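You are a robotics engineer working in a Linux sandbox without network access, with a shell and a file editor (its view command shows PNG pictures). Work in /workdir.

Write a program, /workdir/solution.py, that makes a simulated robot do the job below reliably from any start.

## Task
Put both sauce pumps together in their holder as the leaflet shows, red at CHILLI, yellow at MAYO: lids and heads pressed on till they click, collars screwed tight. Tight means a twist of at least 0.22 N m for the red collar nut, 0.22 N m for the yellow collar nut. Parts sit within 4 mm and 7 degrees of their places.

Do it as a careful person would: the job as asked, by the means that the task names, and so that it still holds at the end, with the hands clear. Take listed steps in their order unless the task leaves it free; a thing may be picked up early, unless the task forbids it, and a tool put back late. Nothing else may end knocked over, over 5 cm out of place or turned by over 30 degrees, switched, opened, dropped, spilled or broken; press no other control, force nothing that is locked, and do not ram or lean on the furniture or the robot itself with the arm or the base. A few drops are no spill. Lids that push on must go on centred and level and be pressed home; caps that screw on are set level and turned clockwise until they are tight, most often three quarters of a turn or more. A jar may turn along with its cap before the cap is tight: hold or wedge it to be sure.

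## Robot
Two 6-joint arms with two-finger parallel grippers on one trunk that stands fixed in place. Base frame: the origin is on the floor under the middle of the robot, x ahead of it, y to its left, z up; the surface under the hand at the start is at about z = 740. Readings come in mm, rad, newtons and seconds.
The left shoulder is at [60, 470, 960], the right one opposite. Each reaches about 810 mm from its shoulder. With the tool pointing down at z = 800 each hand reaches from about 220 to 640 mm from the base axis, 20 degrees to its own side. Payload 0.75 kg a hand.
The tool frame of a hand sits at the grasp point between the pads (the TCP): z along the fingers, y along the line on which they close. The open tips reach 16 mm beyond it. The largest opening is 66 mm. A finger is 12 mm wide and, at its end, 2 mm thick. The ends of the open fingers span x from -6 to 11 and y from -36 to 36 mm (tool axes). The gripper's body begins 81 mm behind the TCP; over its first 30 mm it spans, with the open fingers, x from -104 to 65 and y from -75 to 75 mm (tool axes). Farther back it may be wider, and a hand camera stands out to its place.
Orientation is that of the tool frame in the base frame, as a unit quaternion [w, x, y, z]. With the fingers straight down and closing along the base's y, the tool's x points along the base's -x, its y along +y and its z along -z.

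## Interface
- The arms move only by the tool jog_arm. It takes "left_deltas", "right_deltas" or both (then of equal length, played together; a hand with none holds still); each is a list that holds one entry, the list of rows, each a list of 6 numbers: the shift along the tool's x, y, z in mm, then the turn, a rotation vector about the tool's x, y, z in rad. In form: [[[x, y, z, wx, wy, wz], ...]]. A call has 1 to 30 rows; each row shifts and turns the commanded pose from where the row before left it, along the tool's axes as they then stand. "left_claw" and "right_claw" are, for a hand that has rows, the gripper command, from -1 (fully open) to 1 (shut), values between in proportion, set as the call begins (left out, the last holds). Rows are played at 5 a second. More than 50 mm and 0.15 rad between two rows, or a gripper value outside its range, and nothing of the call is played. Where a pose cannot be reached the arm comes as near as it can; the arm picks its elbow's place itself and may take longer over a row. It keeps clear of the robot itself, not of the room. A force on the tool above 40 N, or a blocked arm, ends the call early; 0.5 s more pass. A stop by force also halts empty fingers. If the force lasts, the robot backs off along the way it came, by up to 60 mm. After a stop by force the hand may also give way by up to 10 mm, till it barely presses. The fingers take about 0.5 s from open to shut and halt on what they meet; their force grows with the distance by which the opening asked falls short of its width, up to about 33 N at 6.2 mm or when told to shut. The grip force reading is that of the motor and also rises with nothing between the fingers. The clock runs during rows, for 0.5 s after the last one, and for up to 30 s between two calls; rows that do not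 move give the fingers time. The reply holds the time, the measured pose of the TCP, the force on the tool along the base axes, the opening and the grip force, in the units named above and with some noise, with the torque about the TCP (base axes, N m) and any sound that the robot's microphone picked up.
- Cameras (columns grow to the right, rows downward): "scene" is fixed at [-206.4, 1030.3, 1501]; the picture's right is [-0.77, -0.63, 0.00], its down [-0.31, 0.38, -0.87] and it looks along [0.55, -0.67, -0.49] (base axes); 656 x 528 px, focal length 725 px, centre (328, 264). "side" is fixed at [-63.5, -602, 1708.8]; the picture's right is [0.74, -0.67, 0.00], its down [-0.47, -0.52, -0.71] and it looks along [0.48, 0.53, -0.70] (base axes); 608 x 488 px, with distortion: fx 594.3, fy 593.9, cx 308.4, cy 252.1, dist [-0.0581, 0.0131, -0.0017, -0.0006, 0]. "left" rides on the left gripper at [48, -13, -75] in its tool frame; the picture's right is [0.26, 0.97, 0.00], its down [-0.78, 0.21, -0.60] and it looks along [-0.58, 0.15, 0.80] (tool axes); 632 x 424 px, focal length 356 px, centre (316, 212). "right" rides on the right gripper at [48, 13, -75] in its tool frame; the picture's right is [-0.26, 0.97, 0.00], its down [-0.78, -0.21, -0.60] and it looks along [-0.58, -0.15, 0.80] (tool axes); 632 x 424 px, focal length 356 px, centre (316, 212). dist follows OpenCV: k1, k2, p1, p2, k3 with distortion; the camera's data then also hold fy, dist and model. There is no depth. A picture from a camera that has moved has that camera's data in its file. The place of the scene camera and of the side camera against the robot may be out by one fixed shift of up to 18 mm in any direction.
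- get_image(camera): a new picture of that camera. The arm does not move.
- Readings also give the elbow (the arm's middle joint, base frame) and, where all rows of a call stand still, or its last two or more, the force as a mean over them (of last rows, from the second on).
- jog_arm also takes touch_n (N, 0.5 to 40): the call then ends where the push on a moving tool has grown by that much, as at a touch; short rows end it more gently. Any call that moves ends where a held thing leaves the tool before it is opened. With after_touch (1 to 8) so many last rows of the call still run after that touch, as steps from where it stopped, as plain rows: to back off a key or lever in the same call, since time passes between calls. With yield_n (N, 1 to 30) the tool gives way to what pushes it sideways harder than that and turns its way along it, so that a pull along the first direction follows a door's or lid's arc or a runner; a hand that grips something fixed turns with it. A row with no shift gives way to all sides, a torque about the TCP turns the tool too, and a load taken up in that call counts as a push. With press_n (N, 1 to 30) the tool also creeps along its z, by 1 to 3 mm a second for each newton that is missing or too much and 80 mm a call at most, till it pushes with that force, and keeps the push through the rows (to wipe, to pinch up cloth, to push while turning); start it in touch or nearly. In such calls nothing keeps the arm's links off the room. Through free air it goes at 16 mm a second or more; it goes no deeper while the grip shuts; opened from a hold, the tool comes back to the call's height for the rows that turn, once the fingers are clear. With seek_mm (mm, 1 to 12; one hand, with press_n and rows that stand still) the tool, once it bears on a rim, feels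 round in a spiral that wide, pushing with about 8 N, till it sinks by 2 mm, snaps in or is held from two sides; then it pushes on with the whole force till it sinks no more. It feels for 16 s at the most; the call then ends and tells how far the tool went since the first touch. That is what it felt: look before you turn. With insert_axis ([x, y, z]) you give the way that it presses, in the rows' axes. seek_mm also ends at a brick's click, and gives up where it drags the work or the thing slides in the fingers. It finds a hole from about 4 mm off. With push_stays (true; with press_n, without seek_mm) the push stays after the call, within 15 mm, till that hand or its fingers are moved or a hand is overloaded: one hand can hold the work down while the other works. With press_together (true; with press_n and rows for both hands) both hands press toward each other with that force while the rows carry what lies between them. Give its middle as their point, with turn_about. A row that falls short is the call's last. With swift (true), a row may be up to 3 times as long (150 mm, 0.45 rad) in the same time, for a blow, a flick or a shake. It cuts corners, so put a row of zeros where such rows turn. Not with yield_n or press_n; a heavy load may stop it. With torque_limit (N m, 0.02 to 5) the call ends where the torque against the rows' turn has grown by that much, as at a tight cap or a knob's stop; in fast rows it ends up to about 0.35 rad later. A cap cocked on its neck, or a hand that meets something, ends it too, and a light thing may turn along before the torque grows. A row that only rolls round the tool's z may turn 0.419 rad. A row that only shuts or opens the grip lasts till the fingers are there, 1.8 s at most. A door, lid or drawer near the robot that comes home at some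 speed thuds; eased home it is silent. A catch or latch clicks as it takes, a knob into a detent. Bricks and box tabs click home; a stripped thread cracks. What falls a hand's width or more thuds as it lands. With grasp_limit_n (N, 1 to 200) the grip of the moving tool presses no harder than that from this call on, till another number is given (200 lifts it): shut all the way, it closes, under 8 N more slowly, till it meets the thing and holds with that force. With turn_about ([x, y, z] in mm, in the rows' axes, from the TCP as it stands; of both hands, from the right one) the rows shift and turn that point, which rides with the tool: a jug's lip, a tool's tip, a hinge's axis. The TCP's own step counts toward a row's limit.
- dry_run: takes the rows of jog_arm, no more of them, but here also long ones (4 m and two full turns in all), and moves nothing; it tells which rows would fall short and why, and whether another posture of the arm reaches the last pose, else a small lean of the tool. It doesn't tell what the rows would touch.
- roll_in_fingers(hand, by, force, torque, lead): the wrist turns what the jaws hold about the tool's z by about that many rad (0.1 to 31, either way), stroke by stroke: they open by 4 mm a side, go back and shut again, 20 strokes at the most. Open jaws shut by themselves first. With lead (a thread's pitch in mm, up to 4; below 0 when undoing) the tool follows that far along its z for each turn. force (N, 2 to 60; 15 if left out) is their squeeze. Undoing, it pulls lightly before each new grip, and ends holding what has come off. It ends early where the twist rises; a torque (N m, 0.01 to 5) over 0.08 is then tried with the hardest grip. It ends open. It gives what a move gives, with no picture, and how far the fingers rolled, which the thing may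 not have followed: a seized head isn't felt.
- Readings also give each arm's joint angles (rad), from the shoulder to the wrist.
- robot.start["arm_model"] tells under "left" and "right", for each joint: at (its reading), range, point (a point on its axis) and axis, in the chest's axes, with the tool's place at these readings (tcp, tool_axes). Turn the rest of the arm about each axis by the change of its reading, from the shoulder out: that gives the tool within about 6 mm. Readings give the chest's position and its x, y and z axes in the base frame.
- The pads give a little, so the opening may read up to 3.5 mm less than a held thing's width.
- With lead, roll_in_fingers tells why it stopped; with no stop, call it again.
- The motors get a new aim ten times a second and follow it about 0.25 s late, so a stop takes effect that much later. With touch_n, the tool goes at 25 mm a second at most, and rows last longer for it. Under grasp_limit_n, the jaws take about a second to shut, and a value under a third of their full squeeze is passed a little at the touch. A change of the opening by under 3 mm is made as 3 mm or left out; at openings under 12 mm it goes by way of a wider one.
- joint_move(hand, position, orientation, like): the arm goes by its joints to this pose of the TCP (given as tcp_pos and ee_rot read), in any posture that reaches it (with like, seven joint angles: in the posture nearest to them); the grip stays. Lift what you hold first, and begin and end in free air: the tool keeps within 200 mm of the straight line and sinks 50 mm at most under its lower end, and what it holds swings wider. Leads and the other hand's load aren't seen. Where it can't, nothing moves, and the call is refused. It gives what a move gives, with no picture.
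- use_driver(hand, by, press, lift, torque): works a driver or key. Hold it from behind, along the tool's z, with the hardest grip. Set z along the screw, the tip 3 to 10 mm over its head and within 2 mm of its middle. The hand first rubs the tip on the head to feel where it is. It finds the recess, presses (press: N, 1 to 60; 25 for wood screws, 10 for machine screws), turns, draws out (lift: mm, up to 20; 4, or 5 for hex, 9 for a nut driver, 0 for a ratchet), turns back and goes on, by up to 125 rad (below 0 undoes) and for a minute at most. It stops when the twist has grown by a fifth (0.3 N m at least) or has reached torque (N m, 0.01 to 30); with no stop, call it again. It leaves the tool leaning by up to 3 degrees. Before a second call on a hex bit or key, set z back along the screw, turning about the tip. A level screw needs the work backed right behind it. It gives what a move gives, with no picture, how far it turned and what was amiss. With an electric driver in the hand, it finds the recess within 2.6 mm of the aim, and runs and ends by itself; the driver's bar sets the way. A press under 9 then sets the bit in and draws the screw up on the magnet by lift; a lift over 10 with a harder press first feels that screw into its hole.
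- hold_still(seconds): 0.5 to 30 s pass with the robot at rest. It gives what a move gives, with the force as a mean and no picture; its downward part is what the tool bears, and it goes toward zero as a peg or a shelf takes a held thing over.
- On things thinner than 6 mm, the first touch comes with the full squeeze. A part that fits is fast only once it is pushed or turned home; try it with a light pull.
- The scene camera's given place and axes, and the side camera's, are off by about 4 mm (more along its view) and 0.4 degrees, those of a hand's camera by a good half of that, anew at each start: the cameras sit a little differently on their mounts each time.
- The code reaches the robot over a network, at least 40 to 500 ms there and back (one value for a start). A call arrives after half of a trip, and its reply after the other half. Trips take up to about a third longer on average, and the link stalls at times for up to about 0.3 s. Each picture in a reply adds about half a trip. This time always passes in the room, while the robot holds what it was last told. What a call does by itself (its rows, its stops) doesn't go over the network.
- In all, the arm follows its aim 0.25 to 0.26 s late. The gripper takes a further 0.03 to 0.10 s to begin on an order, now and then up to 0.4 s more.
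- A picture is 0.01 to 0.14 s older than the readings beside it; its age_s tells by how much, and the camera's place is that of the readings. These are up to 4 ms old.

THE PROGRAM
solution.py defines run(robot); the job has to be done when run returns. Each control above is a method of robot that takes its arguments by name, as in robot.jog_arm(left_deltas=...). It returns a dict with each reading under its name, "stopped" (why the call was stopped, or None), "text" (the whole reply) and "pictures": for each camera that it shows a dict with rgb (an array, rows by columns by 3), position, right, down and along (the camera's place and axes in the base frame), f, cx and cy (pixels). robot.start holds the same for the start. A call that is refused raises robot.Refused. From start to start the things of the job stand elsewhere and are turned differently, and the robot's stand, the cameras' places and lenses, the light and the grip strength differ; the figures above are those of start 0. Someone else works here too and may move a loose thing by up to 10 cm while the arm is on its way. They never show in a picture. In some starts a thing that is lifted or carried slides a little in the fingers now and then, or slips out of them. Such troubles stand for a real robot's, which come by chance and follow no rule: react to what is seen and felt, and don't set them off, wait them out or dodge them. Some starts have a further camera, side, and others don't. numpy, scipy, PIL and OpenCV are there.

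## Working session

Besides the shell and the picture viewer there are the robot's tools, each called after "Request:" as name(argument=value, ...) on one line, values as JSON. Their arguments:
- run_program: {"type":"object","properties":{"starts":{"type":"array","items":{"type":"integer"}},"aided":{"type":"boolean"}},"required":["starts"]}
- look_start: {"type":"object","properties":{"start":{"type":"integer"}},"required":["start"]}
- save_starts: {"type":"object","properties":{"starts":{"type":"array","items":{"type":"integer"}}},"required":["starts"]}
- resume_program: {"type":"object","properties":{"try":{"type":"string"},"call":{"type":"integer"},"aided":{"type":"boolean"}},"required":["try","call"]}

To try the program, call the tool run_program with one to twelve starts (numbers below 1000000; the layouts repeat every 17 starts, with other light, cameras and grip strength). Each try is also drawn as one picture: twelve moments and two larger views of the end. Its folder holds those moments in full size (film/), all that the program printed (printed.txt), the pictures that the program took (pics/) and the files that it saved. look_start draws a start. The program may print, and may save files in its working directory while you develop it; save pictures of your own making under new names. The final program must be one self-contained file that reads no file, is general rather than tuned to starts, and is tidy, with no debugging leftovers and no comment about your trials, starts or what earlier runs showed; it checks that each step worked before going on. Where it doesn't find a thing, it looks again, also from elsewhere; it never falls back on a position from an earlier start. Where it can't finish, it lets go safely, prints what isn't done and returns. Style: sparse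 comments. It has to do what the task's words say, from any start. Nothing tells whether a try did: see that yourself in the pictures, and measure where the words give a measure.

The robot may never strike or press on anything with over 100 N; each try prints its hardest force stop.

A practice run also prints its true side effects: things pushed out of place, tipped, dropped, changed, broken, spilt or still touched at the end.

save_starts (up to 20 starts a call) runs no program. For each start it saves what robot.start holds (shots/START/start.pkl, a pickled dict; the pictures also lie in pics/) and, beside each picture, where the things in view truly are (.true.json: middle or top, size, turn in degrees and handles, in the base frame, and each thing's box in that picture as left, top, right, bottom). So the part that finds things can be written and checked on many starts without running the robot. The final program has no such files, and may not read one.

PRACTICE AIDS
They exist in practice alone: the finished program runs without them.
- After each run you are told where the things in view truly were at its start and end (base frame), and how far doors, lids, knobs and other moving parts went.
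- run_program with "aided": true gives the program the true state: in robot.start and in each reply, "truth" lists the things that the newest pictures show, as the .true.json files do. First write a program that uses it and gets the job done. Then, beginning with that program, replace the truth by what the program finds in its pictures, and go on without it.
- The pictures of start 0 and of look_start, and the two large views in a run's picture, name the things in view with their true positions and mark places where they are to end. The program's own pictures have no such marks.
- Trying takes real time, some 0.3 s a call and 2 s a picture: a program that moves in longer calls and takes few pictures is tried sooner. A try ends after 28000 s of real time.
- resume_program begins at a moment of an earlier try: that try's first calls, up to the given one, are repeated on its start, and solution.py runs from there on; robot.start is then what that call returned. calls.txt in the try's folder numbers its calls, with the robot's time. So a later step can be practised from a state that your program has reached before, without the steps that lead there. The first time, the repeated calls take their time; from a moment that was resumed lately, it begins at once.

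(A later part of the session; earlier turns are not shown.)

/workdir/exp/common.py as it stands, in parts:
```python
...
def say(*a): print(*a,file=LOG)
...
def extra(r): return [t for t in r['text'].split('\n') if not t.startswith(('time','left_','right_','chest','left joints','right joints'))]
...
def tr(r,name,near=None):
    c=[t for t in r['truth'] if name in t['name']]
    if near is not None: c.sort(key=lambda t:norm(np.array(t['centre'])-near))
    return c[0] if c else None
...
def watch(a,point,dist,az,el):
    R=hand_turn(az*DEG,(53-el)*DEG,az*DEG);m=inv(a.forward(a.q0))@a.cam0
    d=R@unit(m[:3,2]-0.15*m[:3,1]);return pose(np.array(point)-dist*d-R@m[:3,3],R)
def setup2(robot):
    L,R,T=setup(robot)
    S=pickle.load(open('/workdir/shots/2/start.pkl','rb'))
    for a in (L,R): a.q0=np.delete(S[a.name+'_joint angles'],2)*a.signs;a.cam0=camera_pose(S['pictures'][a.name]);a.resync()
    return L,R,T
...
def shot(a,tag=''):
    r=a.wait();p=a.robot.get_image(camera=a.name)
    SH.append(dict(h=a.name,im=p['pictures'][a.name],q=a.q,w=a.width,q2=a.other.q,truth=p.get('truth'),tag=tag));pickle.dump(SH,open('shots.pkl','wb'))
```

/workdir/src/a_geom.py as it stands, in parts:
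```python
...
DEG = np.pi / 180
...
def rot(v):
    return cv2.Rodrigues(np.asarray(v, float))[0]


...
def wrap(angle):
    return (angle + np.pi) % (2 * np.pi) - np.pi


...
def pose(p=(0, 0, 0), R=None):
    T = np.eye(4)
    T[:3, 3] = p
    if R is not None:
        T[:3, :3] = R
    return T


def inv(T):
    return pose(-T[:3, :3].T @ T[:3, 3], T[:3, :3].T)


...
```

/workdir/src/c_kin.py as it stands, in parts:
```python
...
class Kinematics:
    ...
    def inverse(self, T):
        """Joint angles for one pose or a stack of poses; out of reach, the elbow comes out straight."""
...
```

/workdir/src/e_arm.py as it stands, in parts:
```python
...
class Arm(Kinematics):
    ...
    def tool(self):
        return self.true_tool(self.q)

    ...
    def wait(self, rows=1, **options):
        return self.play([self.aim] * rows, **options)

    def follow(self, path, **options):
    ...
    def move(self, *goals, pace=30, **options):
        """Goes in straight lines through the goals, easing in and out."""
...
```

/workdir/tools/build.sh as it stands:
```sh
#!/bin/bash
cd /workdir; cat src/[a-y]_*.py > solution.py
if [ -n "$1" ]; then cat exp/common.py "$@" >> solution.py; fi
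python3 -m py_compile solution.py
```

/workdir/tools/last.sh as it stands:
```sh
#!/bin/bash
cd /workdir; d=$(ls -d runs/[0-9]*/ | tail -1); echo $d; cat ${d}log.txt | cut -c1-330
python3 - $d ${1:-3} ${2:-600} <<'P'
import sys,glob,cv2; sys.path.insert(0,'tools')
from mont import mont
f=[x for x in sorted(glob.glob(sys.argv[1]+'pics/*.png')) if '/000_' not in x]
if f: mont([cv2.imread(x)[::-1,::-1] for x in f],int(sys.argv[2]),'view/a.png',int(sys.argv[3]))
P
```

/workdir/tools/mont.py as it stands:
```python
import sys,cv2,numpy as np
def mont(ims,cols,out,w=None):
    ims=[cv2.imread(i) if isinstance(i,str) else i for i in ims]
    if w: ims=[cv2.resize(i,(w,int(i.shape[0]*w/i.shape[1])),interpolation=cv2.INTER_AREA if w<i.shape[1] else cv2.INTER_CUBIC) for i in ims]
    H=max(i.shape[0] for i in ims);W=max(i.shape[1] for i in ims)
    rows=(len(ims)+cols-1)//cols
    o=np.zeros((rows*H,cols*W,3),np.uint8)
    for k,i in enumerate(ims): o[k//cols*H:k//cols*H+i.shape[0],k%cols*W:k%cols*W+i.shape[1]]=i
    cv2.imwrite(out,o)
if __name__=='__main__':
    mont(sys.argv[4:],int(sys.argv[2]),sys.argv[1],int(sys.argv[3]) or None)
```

```bash
cd /workdir && tools/last.sh 2 900 | sed 's/holder \[481, 97, 767\] y-30 t0//; s/red //g'; grep get_image runs/018_start2/calls.txt | tail -5
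```

```text
runs/018_start2/
2 [432.52 126.5  896.24] [ 3.6 -3.9  0. ] [] col [432, 126, 897] y154 t2 jar [431, 128, 865] y-43 t0 ban [431, 128, 803] y-131 t0 
5 [431.99 127.16 893.91] [ 3.1 -2.8 -0.2] [] col [432, 127, 894] y154 t2 jar [431, 128, 865] y-43 t0 ban [431, 128, 803] y-131 t0 
8 [431.61 127.16 890.1 ] [-1.3 -0.4  1.1] [] col [431, 127, 891] y154 t1 jar [432, 126, 865] y-42 t0 ban [432, 126, 803] y-131 t0 
11 [431.46 127.08 889.66] [-0.6  0.8  5.1] [] col [431, 127, 890] y154 t1 jar [431, 127, 866] y-42 t1 ban [431, 128, 803] y-131 t1 
14 [431.58 127.04 889.48] [ 0.2  0.8 11.8] [] col [431, 127, 890] y154 t1 jar [431, 127, 866] y-42 t1 ban [431, 127, 803] y-131 t1 
17 [432.06 126.43 889.29] [ 0.   1.1 13.3] [] col [432, 126, 890] y154 t1 jar [431, 127, 866] y-42 t1 ban [431, 127, 803] y-131 t1 
turn 2 lag -0.08 [432.5 126.2 889.2] [-0.9  0.9 10.4] -0.02  col [432, 126, 890] y154 t1 jar [432, 126, 866] y-42 t1 ban [432, 127, 803] y-131 t1 
turn 11 lag 0.53 [432.7 125.9 889.2] [ 1.1  0.3 11.3] 0.05  col [432, 126, 890] y144 t1 jar [432, 126, 866] y-44 t0 ban [432, 127, 803] y-132 t0 
turn 21 lag 0.83 [432.5 125.6 889.5] [ 1.  -0.8  9.5] 0.06  col [432, 126, 890] y135 t1 jar [432, 126, 866] y-44 t0 ban [432, 127, 803] y-133 t0 
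turn 31 lag 0.69 [432.5 125.  889.2] [ 1.1 -0.2 10.2] 0.06  col [432, 126, 890] y125 t0 jar [433, 126, 866] y-45 t0 ban [433, 127, 803] y-133 t0 
turn 41 lag 0.73 [432.1 124.8 889. ] [ 3.4 -2.5  3.8] 0.06  col [432, 126, 890] y114 t0 jar [432, 126, 866] y-45 t0 ban [433, 126, 803] y-134 t0 
turn 51 lag 0.89 [432.2 125.1 889. ] [ 4.  -3.3  4.1] 0.21  col [433, 127, 890] y105 t0 jar [433, 127, 866] y-46 t0 ban [433, 127, 803] y-134 t0 
turn 60 lag 1.59 [433.6 126.9 889.4] [ 3.7 -3.5  4.5] 0.62  col [434, 128, 890] y96 t1 jar [434, 128, 866] y-45 t1 ban [434, 127, 804] y-133 t1 
turn 70 lag 1.39 [433.3 127.1 889.8] [ 4.5 -2.1  5.2] 0.43  col [434, 129, 890] y86 t2 jar [434, 128, 866] y-45 t2 ban [434, 127, 804] y-133 t2 
turn 81 lag 0.68 [431.8 124.8 888.9] [ 1.2 -1.1  4.4] 0.07  col [433, 127, 890] y74 t1 jar [433, 127, 866] y-45 t1 ban [433, 126, 803] y-133 t1 
turn 91 lag 0.51 [430.9 124.3 888.5] [-0.3 -2.5 11.2] 0.11  col [433, 126, 889] y64 t0 jar [433, 126, 866] y-46 t0 ban [432, 126, 803] y-134 t0 
turn 101 lag 0.47 [430.5 124.  888.4] [ 0.3 -2.  11. ] 0.09  col [433, 126, 889] y54 t0 jar [433, 126, 865] y-46 t0 ban [433, 126, 803] y-134 t0 
turn 111 lag 0.72 [430.2 124.  888.2] [-0.7 -1.3  8.9] 0.06  col [433, 126, 889] y44 t0 jar [433, 126, 865] y-46 t0 ban [433, 126, 803] y-134 t0 
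turn 121 lag 0.76 [430.2 123.6 888.1] [-1.4  0.  10.1] 0.09  col [433, 126, 889] y34 t0 jar [433, 126, 865] y-46 t0 ban [433, 126, 803] y-135 t0 
turn 131 lag 0.87 [429.6 124.1 888.2] [-2.8  1.4  8.6] 0.1  col [433, 126, 889] y24 t0 jar [433, 126, 865] y-46 t0 ban [433, 126, 803] y-135 t0 
turn 141 lag 0.64 [429.5 124.  887.9] [-2.6  0.2 11. ] 0.07  col [433, 126, 889] y14 t0 jar [433, 126, 865] y-46 t0 ban [433, 126, 803] y-135 t0 
turn -38 lag 0.35 [432.9 126.9 888.9] [ 0.7 -2.9  9.4] 0.07  col [433, 125, 889] y4 t0 jar [433, 125, 865] y-45 t0 ban [433, 125, 803] y-134 t0 
turn -28 lag 0.46 [433.4 126.4 888.7] [ 0.8 -0.2  6.7] 0.09  col [433, 125, 889] y-5 t0 jar [433, 125, 865] y-45 t0 ban [433, 125, 803] y-134 t0 
turn -19 lag 0.98 [433.1 126.1 888.4] [ 3.8 -2.   8.5] 0.07  col [433, 125, 888] y-14 t0 jar [433, 125, 865] y-45 t0 ban [433, 125, 803] y-134 t0 
turn -8 lag 0.46 [432.  126.2 888.7] [ 0.9 -1.5  5.9] 0.07  col [432, 126, 889] y-24 t1 jar [432, 126, 866] y-46 t1 ban [432, 126, 803] y-134 t0 
turn 1 lag 0.69 [432.  125.5 888.3] [-0.2 -0.8  7.1] 0.09  col [431, 126, 889] y-34 t0 jar [432, 126, 866] y-46 t0 ban [432, 126, 803] y-134 t0 
turn 11 lag 0.53 [432.5 124.9 888.2] [ 3.5 -2.9  7.7] 0.08  col [432, 126, 888] y-44 t0 jar [432, 126, 865] y-46 t0 ban [432, 126, 803] y-134 t0 
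turn 21 lag 0.66 [432.1 124.6 887.7] [ 3.3 -3.   9.3] 0.04  col [432, 126, 888] y-54 t0 jar [432, 126, 865] y-46 t0 ban [432, 126, 803] y-134 t0 
turn 31 lag 0.40 [432.  124.3 887.9] [ 1.2 -2.3  8.2] 0.07  col [432, 126, 888] y-64 t0 jar [432, 126, 865] y-46 t0 ban [432, 126, 803] y-134 t0 
turn 41 lag 0.61 [431.9 124.2 887.7] [ 2.2 -5.5  8.6] 0.07  col [432, 126, 888] y-74 t0 jar [432, 126, 865] y-46 t0 ban [432, 126, 803] y-134 t0 
turn 51 lag 1.01 [432.2 124.4 887.4] [ 1.6 -3.3  9.4] 0.38  col [433, 126, 888] y-83 t0 jar [433, 126, 865] y-46 t0 ban [433, 126, 803] y-134 t0 
turn 60 lag 1.88 [434.3 126.8 887.9] [ 2.8 -2.8 10.3] 0.66  col [435, 128, 889] y-91 t1 jar [435, 128, 866] y-45 t2 ban [434, 127, 804] y-134 t2 
turn 70 lag 1.50 [434.6 127.5 888. ] [ 0.8 -1.9  7.9] 0.38  col [436, 129, 889] y-101 t2 jar [435, 129, 867] y-45 t2 ban [434, 127, 804] y-133 t2 
turn 80 lag 1.89 [434.9 127.7 888.2] [ 4.4 -1.   9.2] 0.62  col [436, 129, 889] y-110 t2 jar [436, 129, 867] y-45 t2 ban [434, 127, 804] y-133 t2 
turn 91 lag 0.91 [430.4 124.6 886.3] [-1.1  0.   5.9] 0.1  col [433, 127, 888] y-120 t0 jar [433, 127, 865] y-48 t0 ban [432, 127, 803] y-136 t0 
turn 101 lag 0.75 [430.5 124.6 886.1] [-0.3 -1.6  9.6] 0.1  col [433, 127, 888] y-130 t0 jar [433, 127, 865] y-48 t0 ban [433, 127, 803] y-136 t0 
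turn 111 lag 0.89 [430.2 124.6 886.2] [-1.2  0.1  6.5] 0.07  col [433, 126, 887] y-140 t0 jar [433, 126, 865] y-48 t0 ban [433, 127, 803] y-136 t0 
turn 121 lag 0.88 [429.9 124.5 886. ] [-1.3 -1.5  9.1] 0.09  col [433, 126, 887] y-150 t0 jar [433, 126, 865] y-48 t0 ban [433, 126, 803] y-136 t0 
turn 131 lag 0.92 [429.7 124.6 886.1] [-0.3 -0.7  9.8] 0.13  col [433, 126, 887] y-160 t0 jar [433, 126, 865] y-48 t0 ban [433, 126, 803] y-136 t0 
turn 141 lag 0.64 [429.5 124.8 886. ] [-2.1  0.   7.7] 0.09  col [433, 126, 887] y-170 t0 jar [433, 126, 865] y-48 t0 ban [433, 126, 803] y-136 t0 
turn -39 lag 0.75 [432.8 126.5 887.3] [ 1.7 -1.   9.2] 0.05  col [433, 125, 887] y-179 t1 jar [433, 125, 866] y-47 t1 ban [433, 126, 803] y-136 t0 
turn -29 lag 0.98 [432.1 126.8 887. ] [-0.2  1.2  5.3] 0.08  col [433, 125, 887] y171 t0 jar [433, 125, 866] y-48 t0 ban [433, 126, 803] y-136 t0 
turn -19 lag 0.86 [432.  126.3 887.2] [-0.1  0.7  4.7] 0.07  col [432, 125, 887] y161 t0 jar [432, 125, 866] y-48 t0 ban [433, 126, 803] y-136 t0 
turn -9 lag 0.69 [432.2 126.1 887.1] [ 1.6 -1.4  7.4] 0.08  col [432, 126, 887] y151 t0 jar [433, 126, 865] y-48 t0 ban [433, 126, 803] y-136 t0 
turn 1 lag 0.92 [432.  126.  886.8] [0.5 0.  5.6] 0.11  col [432, 126, 887] y141 t0 jar [432, 126, 866] y-48 t0 ban [433, 126, 803] y-136 t0 
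turn 11 lag 0.82 [432.  125.7 886.6] [ 2.9 -2.6  8.6] 0.1  col [432, 126, 887] y131 t0 jar [432, 126, 866] y-48 t0 ban [433, 126, 803] y-136 t0 
turn 21 lag 0.83 [432.1 125.2 886.7] [0.2 0.1 6.9] 0.09  col [432, 126, 887] y121 t0 jar [432, 126, 866] y-48 t0 ban [433, 126, 803] y-136 t0 
turn 31 lag 0.86 [432.4 124.8 886.1] [ 1.8 -1.2  7.2] 0.12  col [433, 126, 887] y111 t0 jar [433, 126, 865] y-48 t0 ban [433, 126, 803] y-137 t0 
turn 41 lag 0.73 [432.4 124.8 886. ] [ 1.8 -2.6  9.2] 0.1  col [433, 126, 886] y101 t0 jar [433, 126, 865] y-48 t0 ban [433, 126, 803] y-137 t0 
turn 50 lag 1.18 [432.5 124.8 885.8] [-0.1  0.   7.3] 0.31  col [433, 126, 886] y92 t0 jar [433, 126, 865] y-48 t0 ban [433, 126, 803] y-137 t0 
turn 60 lag 1.88 [434.3 126.9 886.1] [ 3.  -2.6 10.1] 0.76  col [435, 128, 887] y84 t1 jar [434, 127, 866] y-49 t1 ban [433, 127, 804] y-137 t1 
turn 70 lag 1.79 [434.5 128.3 886.8] [ 5.5 -1.8  4.8] 0.44  col [435, 130, 888] y73 t2 jar [435, 129, 867] y-48 t2 ban [433, 127, 804] y-137 t2 
turn 80 lag 1.66 [434.9 128.2 886.5] [ 3.3 -0.5  9.4] 0.54  col [436, 130, 888] y63 t3 jar [435, 129, 867] y-48 t3 ban [434, 127, 805] y-137 t3 
turn 91 lag 0.68 [430.4 124.1 885.3] [ 1.  -0.7  5.7] 0.08  col [432, 126, 886] y51 t1 jar [432, 126, 866] y-51 t0 ban [432, 126, 803] y-140 t0 
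turn 101 lag 0.64 [431.1 124.2 885.1] [ 0.1 -2.2 10.1] 0.07  col [433, 126, 886] y42 t1 jar [433, 126, 866] y-52 t1 ban [432, 126, 803] y-141 t0 
turn 111 lag 0.72 [430.6 124.3 885.2] [-0.6 -0.9  9.8] 0.08  col [433, 126, 886] y32 t0 jar [433, 126, 866] y-53 t0 ban [432, 126, 803] y-141 t0 
turn 121 lag 0.76 [430.5 124.5 884.9] [ 0.  -1.4  7.2] 0.12  col [433, 126, 886] y22 t0 jar [433, 126, 866] y-53 t0 ban [433, 126, 803] y-141 t0 
turn 131 lag 1.04 [430.8 124.6 884.8] [-0.6 -1.7  9.5] 0.11  col [433, 126, 886] y12 t0 jar [433, 126, 866] y-53 t0 ban [433, 126, 803] y-141 t0 
turn 141 lag 0.64 [430.3 124.4 884.8] [-2.   0.7  7.2] 0.07  col [433, 126, 886] y2 t0 jar [433, 126, 866] y-53 t0 ban [433, 126, 803] y-141 t0 
328 464.2 s get_image
367 511.8 s get_image
388 546.5 s get_image
413 585.8 s get_image
438 625.7 s get_image
```

View /workdir/view/a.png

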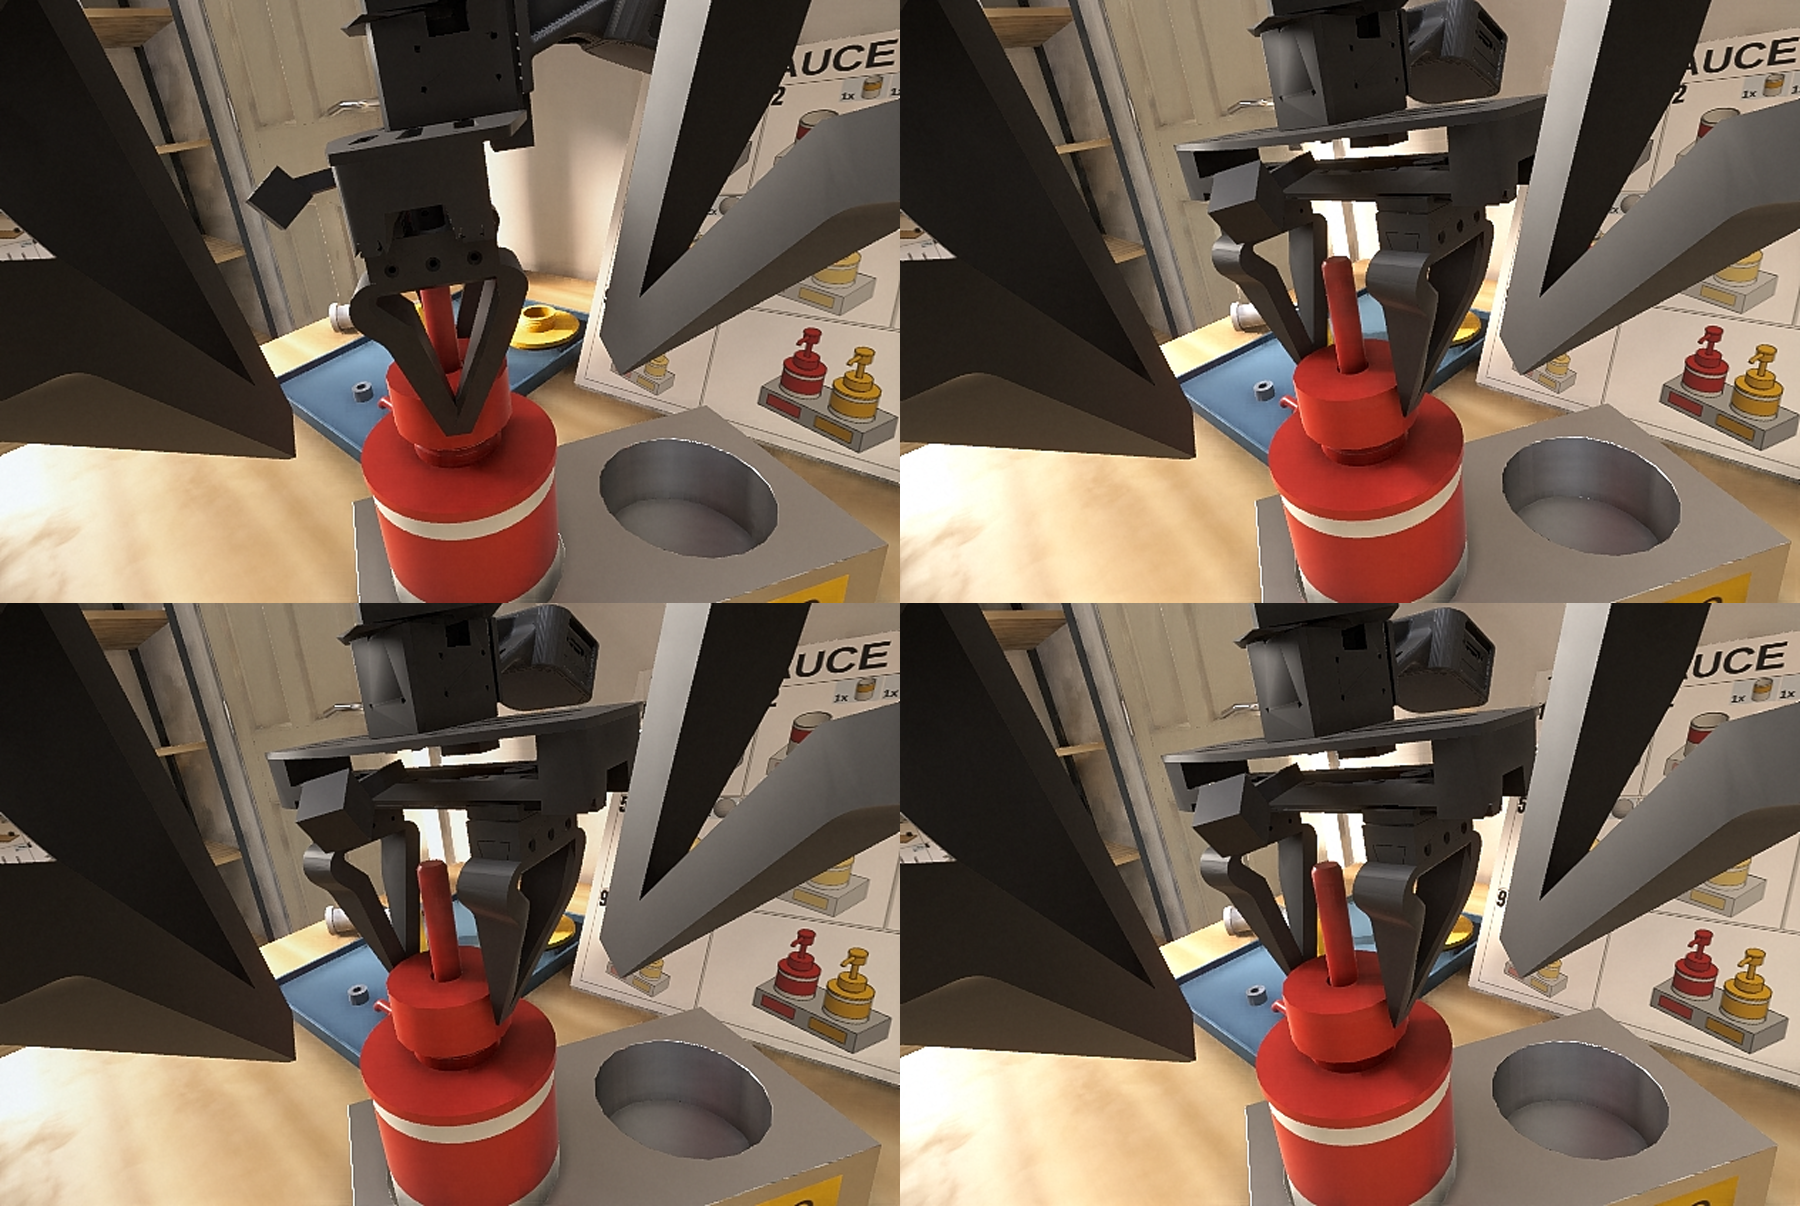

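```bash
cd /workdir && cat > exp/p4.py <<'E'
def yaws(r): return ' '.join(f"{n[4:7]} {[int(c) for c in t['centre']]} y{t['yaw']:.0f} t{t['tilt']}" for n in ('red collar','red jar lid','red banded','holder') for t in [tr(r,n)] if t)
def run(robot):
    L,R,T=setup2(robot)
    R.move(watch(R,np.array([431,127,880]),330,60,10))
    t=tr(L.wait(),'red collar');J=inv(L.tool)@pose(t['centre'],rot(-140*DEG*Z));z=886;y0=tr(L.wait(),'red banded')['yaw']
    for stroke in range(6):
        L.wait(2,width=66);L.move(pose((431.2,127.5,z),rot(-40*DEG*Z))@inv(J),pose((431.2,127.5,z),rot(50*DEG*Z))@inv(J));L.wait(2,width=0)
        for k in range(-4,15,2):
            z=(L.tool@J)[2,3]
            r=L.follow([pose((431.2,127.5,z-4),rot(-10*k*DEG*Z))@inv(J)]);say(f'turn {L.q[5]/DEG:.0f} lag {(L.inverse(L.aim)[5]-L.q[5])/DEG:.2f} z {z:.1f}',L.force[2],L.torque[2],extra(r) or '',yaws(r))
        shot(R)
        if abs(wrap((tr(r,'red banded')['yaw']-y0)*DEG))>0.6: break
E
tools/build.sh exp/pp.py exp/p4.py
```

```text
(no output)
```

Request:
resume_program(try="018_start2", call=437, aided=true)

```text
start 2: the program ran to its end; ended at 759 s after 69 calls; force stops 0; side effects: sp collar red is still touched; picture: runs/019_start2/film.png
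truly, at the start (base frame, mm): twin pump holder middle [481.0, 97.0, 767.0], turned -30.0 degrees; red banded jar middle [711.0, 421.0, 803.0], turned -90.0 degrees; pump barrel middle [642.0, 514.0, 761.0], turned 45.0 degrees; valve ball middle [418.0, 303.0, 747.0], turned -149.0 degrees; return spring middle [566.0, 286.0, 772.0], turned -13.0 degrees; red plunger middle [585.0, -427.0, 786.0], turned 107.0 degrees; yellow banded jar middle [738.0, -288.0, 803.0], turned -93.0 degrees; pump barrel middle [644.0, -269.0, 812.0], turned -93.0 degrees; valve ball middle [479.0, -312.0, 747.0], turned -23.0 degrees; return spring middle [637.0, -435.0, 772.0], turned -48.0 degrees; yellow plunger middle [586.0, 352.0, 786.0], turned -145.0 degrees; red jar lid middle [732.0, -400.0, 762.0], turned -93.0 degrees; red collar nut middle [539.0, 436.0, 759.0], turned -166.0 degrees; red spout head middle [509.0, 297.0, 761.0], turned 176.0 degrees; yellow jar lid middle [711.0, 309.0, 762.0], turned -90.0 degrees; yellow collar nut middle [409.0, -263.0, 751.0], turned -36.0 degrees
truly, at the end (base frame, mm): twin pump holder middle [482.0, 97.0, 767.0], turned -30.0 degrees; red banded jar middle [434.0, 125.0, 805.0], turned 137.0 degrees; pump barrel middle [642.0, 515.0, 761.0], turned 45.0 degrees; red plunger middle [437.0, 119.0, 912.0], turned 30.0 degrees; yellow banded jar middle [738.0, -288.0, 803.0], turned -93.0 degrees; pump barrel middle [435.0, 123.0, 825.0], turned -140.0 degrees; valve ball middle [479.0, -312.0, 747.0], turned -23.0 degrees; return spring middle [637.0, -435.0, 772.0], turned -48.0 degrees; yellow plunger middle [586.0, 352.0, 786.0], turned -145.0 degrees; red jar lid middle [435.0, 122.0, 867.0], turned -138.0 degrees; red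 collar nut middle [436.0, 121.0, 883.0], turned 51.0 degrees; red spout head middle [509.0, 297.0, 761.0], turned 176.0 degrees; yellow jar lid middle [711.0, 309.0, 762.0], turned -90.0 degrees; yellow collar nut middle [409.0, -263.0, 751.0], turned -36.0 degrees; yellow spout head middle [397.0, -370.0, 753.0], turned -116.0 degrees; draining tray middle [616.0, 365.0, 766.0], turned -90.0 degrees
```

```bash
cd /workdir && tools/last.sh 2 900 | sed 's/er \[481, 97, 767\] y-30 t0//; s/red //g'; grep get_image runs/019_start2/calls.txt | tail -5
```

```text
runs/019_start2/
turn -166 lag 297.54 z 885.8 12.0 0.12  col [433, 126, 886] y-9 t0 jar [433, 126, 865] y-56 t0 ban [433, 126, 803] y-144 t0 
turn -146 lag 297.47 z 884.7 8.4 0.08  col [433, 125, 886] y-30 t1 jar [433, 125, 866] y-56 t1 ban [433, 126, 803] y-144 t0 
turn -126 lag 297.43 z 884.9 5.2 0.07  col [432, 125, 886] y-49 t1 jar [432, 125, 866] y-56 t1 ban [433, 126, 803] y-144 t1 
turn -106 lag -62.47 z 884.9 2.6 0.11  col [432, 126, 885] y-69 t1 jar [432, 126, 866] y-56 t0 ban [433, 126, 803] y-145 t0 
turn -86 lag -62.31 z 884.8 8.6 0.05  col [433, 126, 885] y-89 t0 jar [433, 126, 865] y-56 t0 ban [433, 126, 803] y-145 t0 
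turn -66 lag -62.09 z 884.2 9.2 0.11  col [434, 126, 885] y-109 t0 jar [434, 126, 866] y-56 t0 ban [433, 126, 803] y-145 t0 
turn -46 lag -62.52 z 884.3 0.6 0.08  col [434, 126, 885] y-129 t1 jar [434, 126, 866] y-57 t1 ban [433, 126, 803] y-145 t1 
turn -26 lag -62.52 z 884.4 0.5 0.1  col [434, 126, 885] y-149 t1 jar [434, 126, 866] y-57 t1 ban [433, 126, 804] y-145 t1 
turn -6 lag -62.15 z 884.4 2.0 0.07  col [435, 125, 885] y-169 t1 jar [434, 125, 866] y-57 t1 ban [433, 126, 804] y-145 t1 
turn 14 lag -62.62 z 884.4 0.5 0.05  col [434, 124, 885] y171 t1 jar [434, 125, 866] y-57 t1 ban [433, 126, 804] y-145 t1 
turn -165 lag 296.74 z 881.4 4.0 0.03  col [435, 130, 885] y156 t3 jar [434, 129, 867] y-54 t3 ban [432, 127, 805] y-142 t3 er [482, 97, 767] y-30 t0
turn -146 lag 297.53 z 881.1 1.9 0.1  col [435, 129, 885] y137 t2 jar [434, 128, 867] y-55 t2 ban [432, 127, 804] y-143 t2 er [482, 97, 767] y-30 t0
turn -125 lag 297.20 z 880.9 1.9 0.07  col [434, 128, 885] y116 t2 jar [434, 128, 867] y-56 t2 ban [432, 127, 804] y-144 t2 er [482, 97, 767] y-30 t0
turn -106 lag -62.47 z 880.8 1.6 0.07  col [435, 128, 885] y96 t2 jar [434, 128, 867] y-56 t2 ban [432, 127, 804] y-144 t2 er [482, 97, 767] y-30 t0
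turn -86 lag -62.71 z 880.4 2.2 0.03  col [436, 127, 885] y76 t2 jar [435, 127, 867] y-56 t2 ban [432, 127, 804] y-144 t2 er [482, 97, 767] y-30 t0
turn -66 lag -62.10 z 880.1 8.5 0.08  col [438, 126, 885] y56 t3 jar [437, 126, 867] y-56 t3 ban [434, 126, 805] y-144 t3 er [482, 97, 767] y-30 t0
turn -45 lag -62.81 z 880.0 0.2 0.11  col [438, 125, 885] y36 t3 jar [437, 125, 867] y-57 t3 ban [434, 126, 805] y-145 t3 er [482, 97, 767] y-30 t0
turn -26 lag -62.47 z 880.3 1.5 0.06  col [439, 124, 885] y16 t4 jar [438, 124, 868] y-59 t4 ban [434, 126, 805] y-147 t4 er [482, 97, 767] y-30 t0
turn -6 lag -62.55 z 880.6 1.0 0.06  col [438, 123, 885] y-4 t4 jar [437, 123, 868] y-59 t4 ban [434, 126, 805] y-147 t4 er [482, 97, 767] y-30 t0
turn 14 lag -62.45 z 880.8 0.5 0.05  col [437, 121, 885] y-24 t4 jar [436, 122, 868] y-59 t4 ban [433, 125, 805] y-147 t4 er [482, 97, 767] y-30 t0
turn -165 lag 296.62 z 876.8 3.8 0.03  col [436, 131, 885] y-22 t3 jar [435, 130, 867] y-60 t3 ban [432, 128, 805] y-148 t3 er [482, 97, 767] y-30 t0
turn -146 lag 297.53 z 876.5 3.0 0.07  col [435, 130, 884] y-41 t3 jar [435, 130, 867] y-66 t3 ban [432, 128, 805] y-154 t3 er [482, 97, 767] y-30 t0
turn -125 lag 297.20 z 876.2 2.6 0.06  col [436, 129, 884] y-62 t3 jar [435, 129, 867] y-66 t3 ban [432, 128, 805] y-154 t3 er [482, 97, 767] y-30 t0
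turn -106 lag -62.76 z 875.6 5.8 0.08  col [436, 127, 883] y-82 t2 jar [436, 127, 867] y-66 t2 ban [433, 127, 804] y-155 t2 er [482, 97, 767] y-30 t0
turn -86 lag -62.31 z 875.3 8.2 0.11  col [438, 126, 884] y-102 t3 jar [437, 126, 867] y-66 t3 ban [434, 127, 805] y-155 t3 er [482, 97, 767] y-30 t0
turn -66 lag -62.50 z 875.1 0.4 0.06  col [439, 125, 884] y-122 t3 jar [438, 126, 867] y-66 t3 ban [434, 127, 805] y-155 t3 er [482, 97, 767] y-30 t0
turn -45 lag -62.99 z 875.7 1.4 0.08  col [440, 124, 884] y-142 t4 jar [439, 125, 868] y-68 t4 ban [434, 126, 806] y-156 t4 er [482, 97, 767] y-30 t0
turn -26 lag -62.47 z 876.1 -0.8 0.1  col [440, 124, 884] y-161 t5 jar [439, 124, 868] y-68 t5 ban [434, 126, 806] y-156 t5 er [482, 97, 767] y-30 t0
turn -6 lag -62.61 z 876.8 0.9 0.09  col [440, 122, 884] y179 t5 jar [439, 123, 868] y-68 t5 ban [434, 126, 806] y-156 t5 er [482, 97, 767] y-30 t0
turn 14 lag -62.45 z 876.6 -0.7 0.11  col [438, 121, 884] y159 t4 jar [437, 122, 868] y-67 t4 ban [434, 125, 806] y-156 t4 er [482, 97, 767] y-30 t0
turn -165 lag 296.51 z 873.8 4.1 0.07  col [435, 131, 884] y-133 t3 jar [435, 130, 867] y-60 t3 ban [432, 128, 805] y-148 t3 er [482, 97, 767] y-30 t0
turn -145 lag 297.07 z 873.3 3.9 0.06  col [436, 130, 883] y-153 t3 jar [435, 129, 867] y-66 t3 ban [432, 128, 805] y-155 t3 er [482, 97, 767] y-30 t0
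turn -125 lag 297.20 z 873.0 2.8 0.06  col [436, 127, 883] y-173 t2 jar [435, 127, 867] y-68 t2 ban [432, 127, 804] y-156 t2 er [482, 97, 767] y-30 t0
turn -106 lag -62.99 z 872.5 4.3 0.06  col [435, 127, 882] y167 t2 jar [435, 127, 867] y-68 t2 ban [432, 127, 804] y-156 t2 er [482, 97, 767] y-30 t0
turn -85 lag -63.00 z 872.0 3.9 0.05  col [436, 126, 882] y147 t2 jar [435, 127, 867] y-68 t2 ban [433, 127, 804] y-156 t2 er [482, 97, 767] y-30 t0
turn -66 lag -62.39 z 872.1 10.0 0.19  col [438, 125, 883] y127 t3 jar [437, 125, 867] y-68 t3 ban [434, 126, 805] y-156 t3 er [482, 97, 767] y-30 t0
turn -46 lag -62.59 z 872.1 0.6 0.12  col [438, 124, 883] y109 t4 jar [437, 124, 868] y-82 t4 ban [434, 126, 805] y-170 t4 er [482, 97, 767] y-30 t0
turn -26 lag -62.53 z 872.6 2.3 0.37  col [438, 124, 883] y91 t4 jar [437, 124, 868] y-99 t4 ban [434, 126, 805] y175 t4 er [482, 97, 767] y-30 t0
turn -6 lag -62.56 z 872.9 1.4 0.2  col [437, 122, 883] y71 t4 jar [437, 123, 868] y-118 t4 ban [434, 126, 805] y156 t4 er [482, 97, 767] y-30 t0
turn 14 lag -62.16 z 873.0 3.9 0.34  col [436, 121, 883] y51 t4 jar [436, 122, 867] y-138 t4 ban [434, 125, 805] y137 t4 er [482, 97, 767] y-30 t0
413 585.8 s get_image
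458 659.5 s get_image
474 692.4 s get_image
490 725.5 s get_image
506 759.0 s get_image
```

```bash
cd /workdir && cat > exp/p4.py <<'E'
def yaws(r): return ' '.join(f"{n[4:7]} {[int(c) for c in t['centre']]} y{t['yaw']:.0f} t{t['tilt']}" for n in ('red collar','red jar lid','holder') for t in [tr(r,n)] if t)
def run(robot):
    L,R,T=setup2(robot)
    R.move(watch(R,np.array([431,127,880]),330,60,10))
    t=tr(L.wait(),'red collar');J=inv(L.tool)@pose(t['centre'],rot(50*DEG*Z));z=886;y0=tr(L.wait(),'red banded')['yaw']
    at=lambda z,a:pose((431.5,126.5,z),rot(a*DEG*Z))@inv(J)
    for stroke in range(6):
        for k in range(-4,15,2):
            z=(L.tool@J)[2,3]
            r=L.follow([at(z-3,-10*k)])
            if stroke in(0,3): say(f'turn {L.q[5]/DEG:.0f} lag {(L.inverse(L.aim)[5]-L.q[5])/DEG:.2f} z {z:.1f}',L.force[2],L.torque[2],extra(r) or '',yaws(r))
        L.follow([at(z,-140)]);L.wait(2,width=66);L.move(at(z,-40),at(z,50));L.wait(2,width=0);shot(R)
        if abs(wrap((tr(r,'red banded')['yaw']-y0)*DEG))>0.6: break
    for press in (4,10,16,22):
        for k in range(-5,6):
            r=L.follow([at(z-press,-10*k)]);say(f'press {press} turn {L.q[5]/DEG:.0f} lag {(L.inverse(L.aim)[5]-L.q[5])/DEG:.2f}',L.force,L.torque[2],extra(r) or '',yaws(r))
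        L.follow([at(z,-50)]);L.wait(2,width=66);L.move(at(z,50));L.wait(2,width=0);shot(R)
E
tools/build.sh exp/pp.py exp/p4.py
```

```text
(no output)
```

Request:
resume_program(try="018_start2", call=437, aided=true)

```text
start 2: the program ran to its end; ended at 858 s after 141 calls; force stops 0; side effects: sp collar red is still touched; picture: runs/020_start2/film.png
truly, at the start (base frame, mm): twin pump holder middle [481.0, 97.0, 767.0], turned -30.0 degrees; red banded jar middle [711.0, 421.0, 803.0], turned -90.0 degrees; pump barrel middle [642.0, 514.0, 761.0], turned 45.0 degrees; valve ball middle [418.0, 303.0, 747.0], turned -149.0 degrees; return spring middle [566.0, 286.0, 772.0], turned -13.0 degrees; red plunger middle [585.0, -427.0, 786.0], turned 107.0 degrees; yellow banded jar middle [738.0, -288.0, 803.0], turned -93.0 degrees; pump barrel middle [644.0, -269.0, 812.0], turned -93.0 degrees; valve ball middle [479.0, -312.0, 747.0], turned -23.0 degrees; return spring middle [637.0, -435.0, 772.0], turned -48.0 degrees; yellow plunger middle [586.0, 352.0, 786.0], turned -145.0 degrees; red jar lid middle [732.0, -400.0, 762.0], turned -93.0 degrees; red collar nut middle [539.0, 436.0, 759.0], turned -166.0 degrees; red spout head middle [509.0, 297.0, 761.0], turned 176.0 degrees; yellow jar lid middle [711.0, 309.0, 762.0], turned -90.0 degrees; yellow collar nut middle [409.0, -263.0, 751.0], turned -36.0 degrees
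truly, at the end (base frame, mm): twin pump holder middle [482.0, 97.0, 767.0], turned -30.0 degrees; red banded jar middle [432.0, 126.0, 803.0], turned 92.0 degrees; pump barrel middle [642.0, 515.0, 761.0], turned 45.0 degrees; red plunger middle [432.0, 127.0, 911.0], turned -77.0 degrees; yellow banded jar middle [738.0, -288.0, 803.0], turned -93.0 degrees; valve ball middle [479.0, -312.0, 747.0], turned -23.0 degrees; return spring middle [637.0, -435.0, 772.0], turned -48.0 degrees; yellow plunger middle [586.0, 352.0, 786.0], turned -145.0 degrees; red jar lid middle [432.0, 126.0, 866.0], turned 131.0 degrees; red collar nut middle [431.0, 126.0, 881.0], turned -43.0 degrees; red spout head middle [509.0, 297.0, 761.0], turned 176.0 degrees; yellow jar lid middle [711.0, 309.0, 762.0], turned -90.0 degrees; yellow collar nut middle [409.0, -263.0, 751.0], turned -36.0 degrees; yellow spout head middle [397.0, -370.0, 753.0], turned -116.0 degrees; draining tray middle [616.0, 365.0, 766.0], turned -90.0 degrees; sauce pump leaflet middle [761.0, 19.0, 873.0], turned -87.0 degrees
```

```bash
cd /workdir && tools/last.sh 2 900 | sed 's/er \[481, 97, 767\] y-30 t0//; s/red //g'; grep get_image runs/020_start2/calls.txt | tail -8
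```

```text
runs/020_start2/
turn -38 lag 0.19 z 886.0 3.1 0.08  col [432, 125, 886] y-9 t0 jar [433, 126, 865] y-57 t0 
turn -19 lag 0.53 z 885.6 4.8 0.08  col [432, 126, 886] y-28 t0 jar [432, 126, 865] y-60 t0 
turn 1 lag 0.45 z 885.4 6.4 0.09  col [432, 126, 885] y-49 t0 jar [432, 126, 866] y-60 t0 
turn 21 lag 0.36 z 885.1 3.4 0.03  col [432, 126, 885] y-69 t0 jar [432, 126, 865] y-60 t0 
turn 41 lag 0.32 z 884.8 7.2 0.05  col [433, 126, 885] y-89 t0 jar [433, 126, 865] y-61 t0 
turn 61 lag 0.23 z 884.5 10.4 0.11  col [433, 126, 885] y-110 t0 jar [433, 126, 865] y-61 t0 
turn 81 lag 0.28 z 884.3 10.3 0.1  col [434, 126, 885] y-130 t0 jar [434, 126, 865] y-62 t0 
turn 101 lag 0.25 z 884.1 11.7 0.12  col [434, 126, 885] y-150 t0 jar [434, 126, 866] y-62 t1 
turn 121 lag 0.42 z 884.0 6.0 0.11  col [434, 126, 885] y-170 t0 jar [434, 126, 866] y-62 t0 
turn 141 lag 0.56 z 883.9 10.2 0.09  col [435, 126, 885] y170 t1 jar [434, 126, 866] y-62 t1 
turn -38 lag -0.22 z 875.9 4.0 0.07  col [430, 125, 881] y140 t0 jar [430, 125, 866] y-74 t0 er [482, 97, 767] y-30 t0
turn -18 lag 0.42 z 875.7 4.4 0.26  col [429, 126, 881] y120 t1 jar [429, 126, 866] y-74 t1 er [482, 97, 767] y-30 t0
turn 2 lag 0.05 z 875.7 2.1 0.17  col [429, 126, 881] y100 t1 jar [429, 126, 866] y-94 t1 er [482, 97, 767] y-30 t0
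turn 22 lag 0.25 z 875.8 6.4 0.25  col [429, 127, 881] y80 t0 jar [430, 127, 866] y-113 t0 er [482, 97, 767] y-30 t0
turn 42 lag -0.08 z 875.5 10.0 0.13  col [431, 128, 881] y59 t0 jar [431, 128, 865] y-133 t0 er [482, 97, 767] y-30 t0
turn 61 lag 0.58 z 875.1 8.0 0.23  col [432, 127, 881] y40 t0 jar [432, 127, 865] y-152 t0 er [482, 97, 767] y-30 t0
turn 81 lag 0.57 z 875.4 10.1 0.32  col [433, 126, 881] y20 t0 jar [433, 126, 865] y-171 t0 er [482, 97, 767] y-30 t0
turn 101 lag 0.65 z 875.0 12.1 0.48  col [434, 126, 881] y0 t0 jar [434, 126, 866] y172 t0 er [482, 97, 767] y-30 t0
turn 121 lag 0.36 z 875.0 14.3 0.35  col [435, 126, 881] y-20 t1 jar [435, 126, 866] y152 t1 er [482, 97, 767] y-30 t0
turn 141 lag 0.79 z 875.4 13.3 0.4  col [436, 125, 882] y-39 t2 jar [436, 125, 867] y134 t2 er [482, 97, 767] y-30 t0
press 4 turn -48 lag -0.57 [ 5.1 -3.7  2.5] 0.0  col [431, 126, 881] y-40 t0 jar [431, 126, 865] y133 t0 er [482, 97, 767] y-30 t0
press 4 turn -38 lag 0.30 [ 3.3 -3.9  1.4] 0.24  col [428, 126, 881] y-49 t1 jar [428, 126, 866] y124 t1 er [482, 97, 767] y-30 t0
press 4 turn -28 lag -0.16 [-2.5  2.5  1. ] 0.1  col [429, 126, 881] y-60 t1 jar [429, 126, 866] y113 t1 er [482, 97, 767] y-30 t0
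press 4 turn -18 lag -0.10 [ 4.  -4.8  1.2] 0.1  col [428, 126, 881] y-70 t0 jar [429, 126, 866] y103 t0 er [482, 97, 767] y-30 t0
press 4 turn -8 lag 0.01 [ 2.8 -3.8 -1.4] 0.11  col [429, 127, 881] y-80 t1 jar [430, 127, 866] y93 t1 er [482, 97, 767] y-30 t0
press 4 turn 2 lag -0.35 [ 2.3 -3.3 -0.2] 0.09  col [430, 129, 881] y-90 t1 jar [430, 129, 866] y83 t1 er [482, 97, 767] y-30 t0
press 4 turn 12 lag 0.32 [ 0.6 -3.2 -0.3] 0.15  col [430, 129, 881] y-99 t1 jar [430, 129, 866] y74 t1 er [482, 97, 767] y-30 t0
press 4 turn 22 lag -0.15 [-0.2 -2.5 -0.4] 0.12  col [430, 129, 882] y-110 t1 jar [430, 129, 866] y63 t1 er [482, 97, 767] y-30 t0
press 4 turn 32 lag 0.28 [ 1.5 -6.   2.5] 0.21  col [431, 129, 881] y-119 t0 jar [431, 128, 866] y54 t0 er [482, 97, 767] y-30 t0
press 4 turn 42 lag 0.15 [ 0.2 -4.6 -0.5] 0.13  col [431, 128, 881] y-129 t0 jar [431, 128, 866] y44 t0 er [482, 97, 767] y-30 t0
press 4 turn 52 lag 0.02 [-0.3 -2.5  0.5] 0.16  col [432, 129, 881] y-139 t1 jar [431, 129, 866] y34 t1 er [482, 97, 767] y-30 t0
press 10 turn -47 lag -0.98 [ 0.9  0.9 15.5] -0.13  col [432, 125, 881] y-139 t0 jar [432, 125, 865] y34 t0 er [482, 97, 767] y-30 t0
press 10 turn -38 lag -0.22 [ 0.3 -1.2 10.3] 0.18  col [432, 125, 881] y-146 t0 jar [432, 125, 865] y27 t0 er [482, 97, 767] y-30 t0
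press 10 turn -28 lag -0.04 [ 1.5 -1.5 11.2] 0.24  col [432, 126, 881] y-156 t0 jar [432, 126, 865] y17 t0 er [482, 97, 767] y-30 t0
press 10 turn -18 lag 0.13 [ 0.1  0.7 10.4] 0.2  col [431, 128, 881] y-165 t0 jar [431, 128, 865] y8 t0 er [482, 97, 767] y-30 t0
press 10 turn -8 lag 0.06 [-0.9  0.3  9.9] 0.27  col [430, 126, 881] y-175 t0 jar [430, 126, 865] y-2 t0 er [482, 97, 767] y-30 t0
press 10 turn 2 lag 0.05 [-1.1  0.  10.8] 0.18  col [431, 128, 881] y175 t0 jar [431, 128, 865] y-12 t0 er [482, 97, 767] y-30 t0
press 10 turn 12 lag 0.21 [-2.4 -1.5 10.5] 0.26  col [431, 128, 881] y168 t0 jar [431, 128, 865] y-19 t0 er [482, 97, 767] y-30 t0
press 10 turn 22 lag 0.25 [-2.7 -2.7  9.5] 0.26  col [431, 128, 881] y159 t0 jar [431, 128, 865] y-28 t0 er [482, 97, 767] y-30 t0
press 10 turn 32 lag 0.17 [-2.8 -2.3 11.3] 0.32  col [431, 128, 881] y149 t0 jar [431, 128, 865] y-38 t0 er [482, 97, 767] y-30 t0
press 10 turn 42 lag 0.04 [-3.9 -1.5 10.2] 0.27  col [432, 127, 881] y139 t0 jar [432, 127, 865] y-48 t0 er [482, 97, 767] y-30 t0
press 10 turn 52 lag 0.08 [-2.4 -2.  11. ] 0.21  col [433, 126, 881] y129 t0 jar [433, 126, 865] y-57 t0 er [482, 97, 767] y-30 t0
press 16 turn -47 lag -0.81 [-1.4  1.6 18.6] -0.14  col [432, 125, 881] y132 t0 jar [432, 125, 865] y-55 t0 er [482, 97, 767] y-30 t0
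press 16 turn -38 lag 0.18 [-1.   0.1 14. ] 0.25  col [431, 125, 881] y128 t0 jar [431, 125, 865] y-58 t0 er [482, 97, 767] y-30 t0
press 16 turn -28 lag 0.36 [-1.7 -0.2 14. ] 0.18  col [431, 127, 881] y119 t0 jar [431, 127, 865] y-67 t0 er [482, 97, 767] y-30 t0
press 16 turn -18 lag 0.24 [-1.  -1.2 13.1] 0.26  col [430, 127, 881] y110 t0 jar [430, 127, 865] y-77 t0 er [482, 97, 767] y-30 t0
press 16 turn -8 lag 0.18 [-1.3  0.2 13.1] 0.21  col [430, 127, 881] y101 t0 jar [430, 127, 865] y-86 t0 er [482, 97, 767] y-30 t0
press 16 turn 2 lag 0.23 [-2.7  0.4 13.8] 0.31  col [431, 128, 881] y91 t0 jar [431, 128, 865] y-96 t0 er [482, 97, 767] y-30 t0
press 16 turn 12 lag 0.21 [ 0.1 -2.  13.1] 0.3  col [432, 127, 881] y81 t0 jar [432, 127, 865] y-105 t0 er [482, 97, 767] y-30 t0
press 16 turn 22 lag 0.08 [-2.6 -1.6 11.7] 0.26  col [432, 128, 881] y72 t0 jar [432, 128, 865] y-115 t0 er [482, 97, 767] y-30 t0
press 16 turn 31 lag 0.41 [-1.1 -3.1 14.6] 0.3  col [432, 127, 881] y63 t0 jar [432, 127, 865] y-124 t0 er [482, 97, 767] y-30 t0
press 16 turn 42 lag 0.04 [-2.2 -2.5 13.4] 0.29  col [433, 127, 881] y53 t0 jar [433, 127, 865] y-134 t0 er [482, 97, 767] y-30 t0
press 16 turn 51 lag 0.32 [-5.1 -0.4 11.1] 0.28  col [433, 127, 881] y43 t0 jar [433, 127, 865] y-143 t0 er [482, 97, 767] y-30 t0
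press 22 turn -47 lag -0.93 [ 0.6  2.5 20.5] -0.1  col [432, 124, 881] y46 t0 jar [432, 124, 865] y-140 t0 er [482, 97, 767] y-30 t0
press 22 turn -38 lag -0.05 [ 0.   1.3 17. ] 0.27  col [432, 124, 881] y41 t0 jar [432, 124, 865] y-145 t0 er [482, 97, 767] y-30 t0
press 22 turn -28 lag 0.13 [-1.3  2.  17. ] 0.29  col [432, 126, 881] y32 t0 jar [432, 126, 865] y-154 t0 er [482, 97, 767] y-30 t0
press 22 turn -18 lag 0.01 [-0.3  0.4 16.9] 0.3  col [433, 127, 881] y23 t0 jar [433, 127, 865] y-164 t0 er [482, 97, 767] y-30 t0
press 22 turn -8 lag 0.41 [-2.   1.5 16.9] 0.27  col [433, 127, 881] y13 t0 jar [433, 127, 865] y-173 t0 er [482, 97, 767] y-30 t0
press 22 turn 2 lag 0.34 [ 0.  -1.1 16.6] 0.24  col [433, 126, 881] y3 t0 jar [433, 126, 865] y177 t0 er [482, 97, 767] y-30 t0
press 22 turn 12 lag 0.10 [-0.8 -1.9 17. ] 0.27  col [433, 127, 881] y-7 t0 jar [432, 127, 865] y167 t0 er [482, 97, 767] y-30 t0
press 22 turn 22 lag 0.14 [-3.7  0.6 16.9] 0.31  col [433, 127, 881] y-17 t0 jar [433, 127, 865] y157 t0 er [482, 97, 767] y-30 t0
press 22 turn 31 lag 0.41 [-3.1 -0.1 16.9] 0.36  col [433, 126, 881] y-26 t0 jar [433, 126, 865] y148 t0 er [482, 97, 767] y-30 t0
press 22 turn 41 lag 0.33 [-4.2  0.7 15.8] 0.29  col [434, 127, 881] y-36 t0 jar [434, 127, 865] y138 t0 er [482, 97, 767] y-30 t0
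press 22 turn 51 lag 0.49 [-3.9 -0.1 19.3] 0.39  col [434, 126, 881] y-45 t0 jar [434, 126, 865] y129 t0 er [482, 97, 767] y-30 t0
459 662.8 s get_image
476 693.6 s get_image
493 723.2 s get_image
510 753.5 s get_image
527 779.7 s get_image
544 805.2 s get_image
561 830.9 s get_image
578 857.3 s get_image
```

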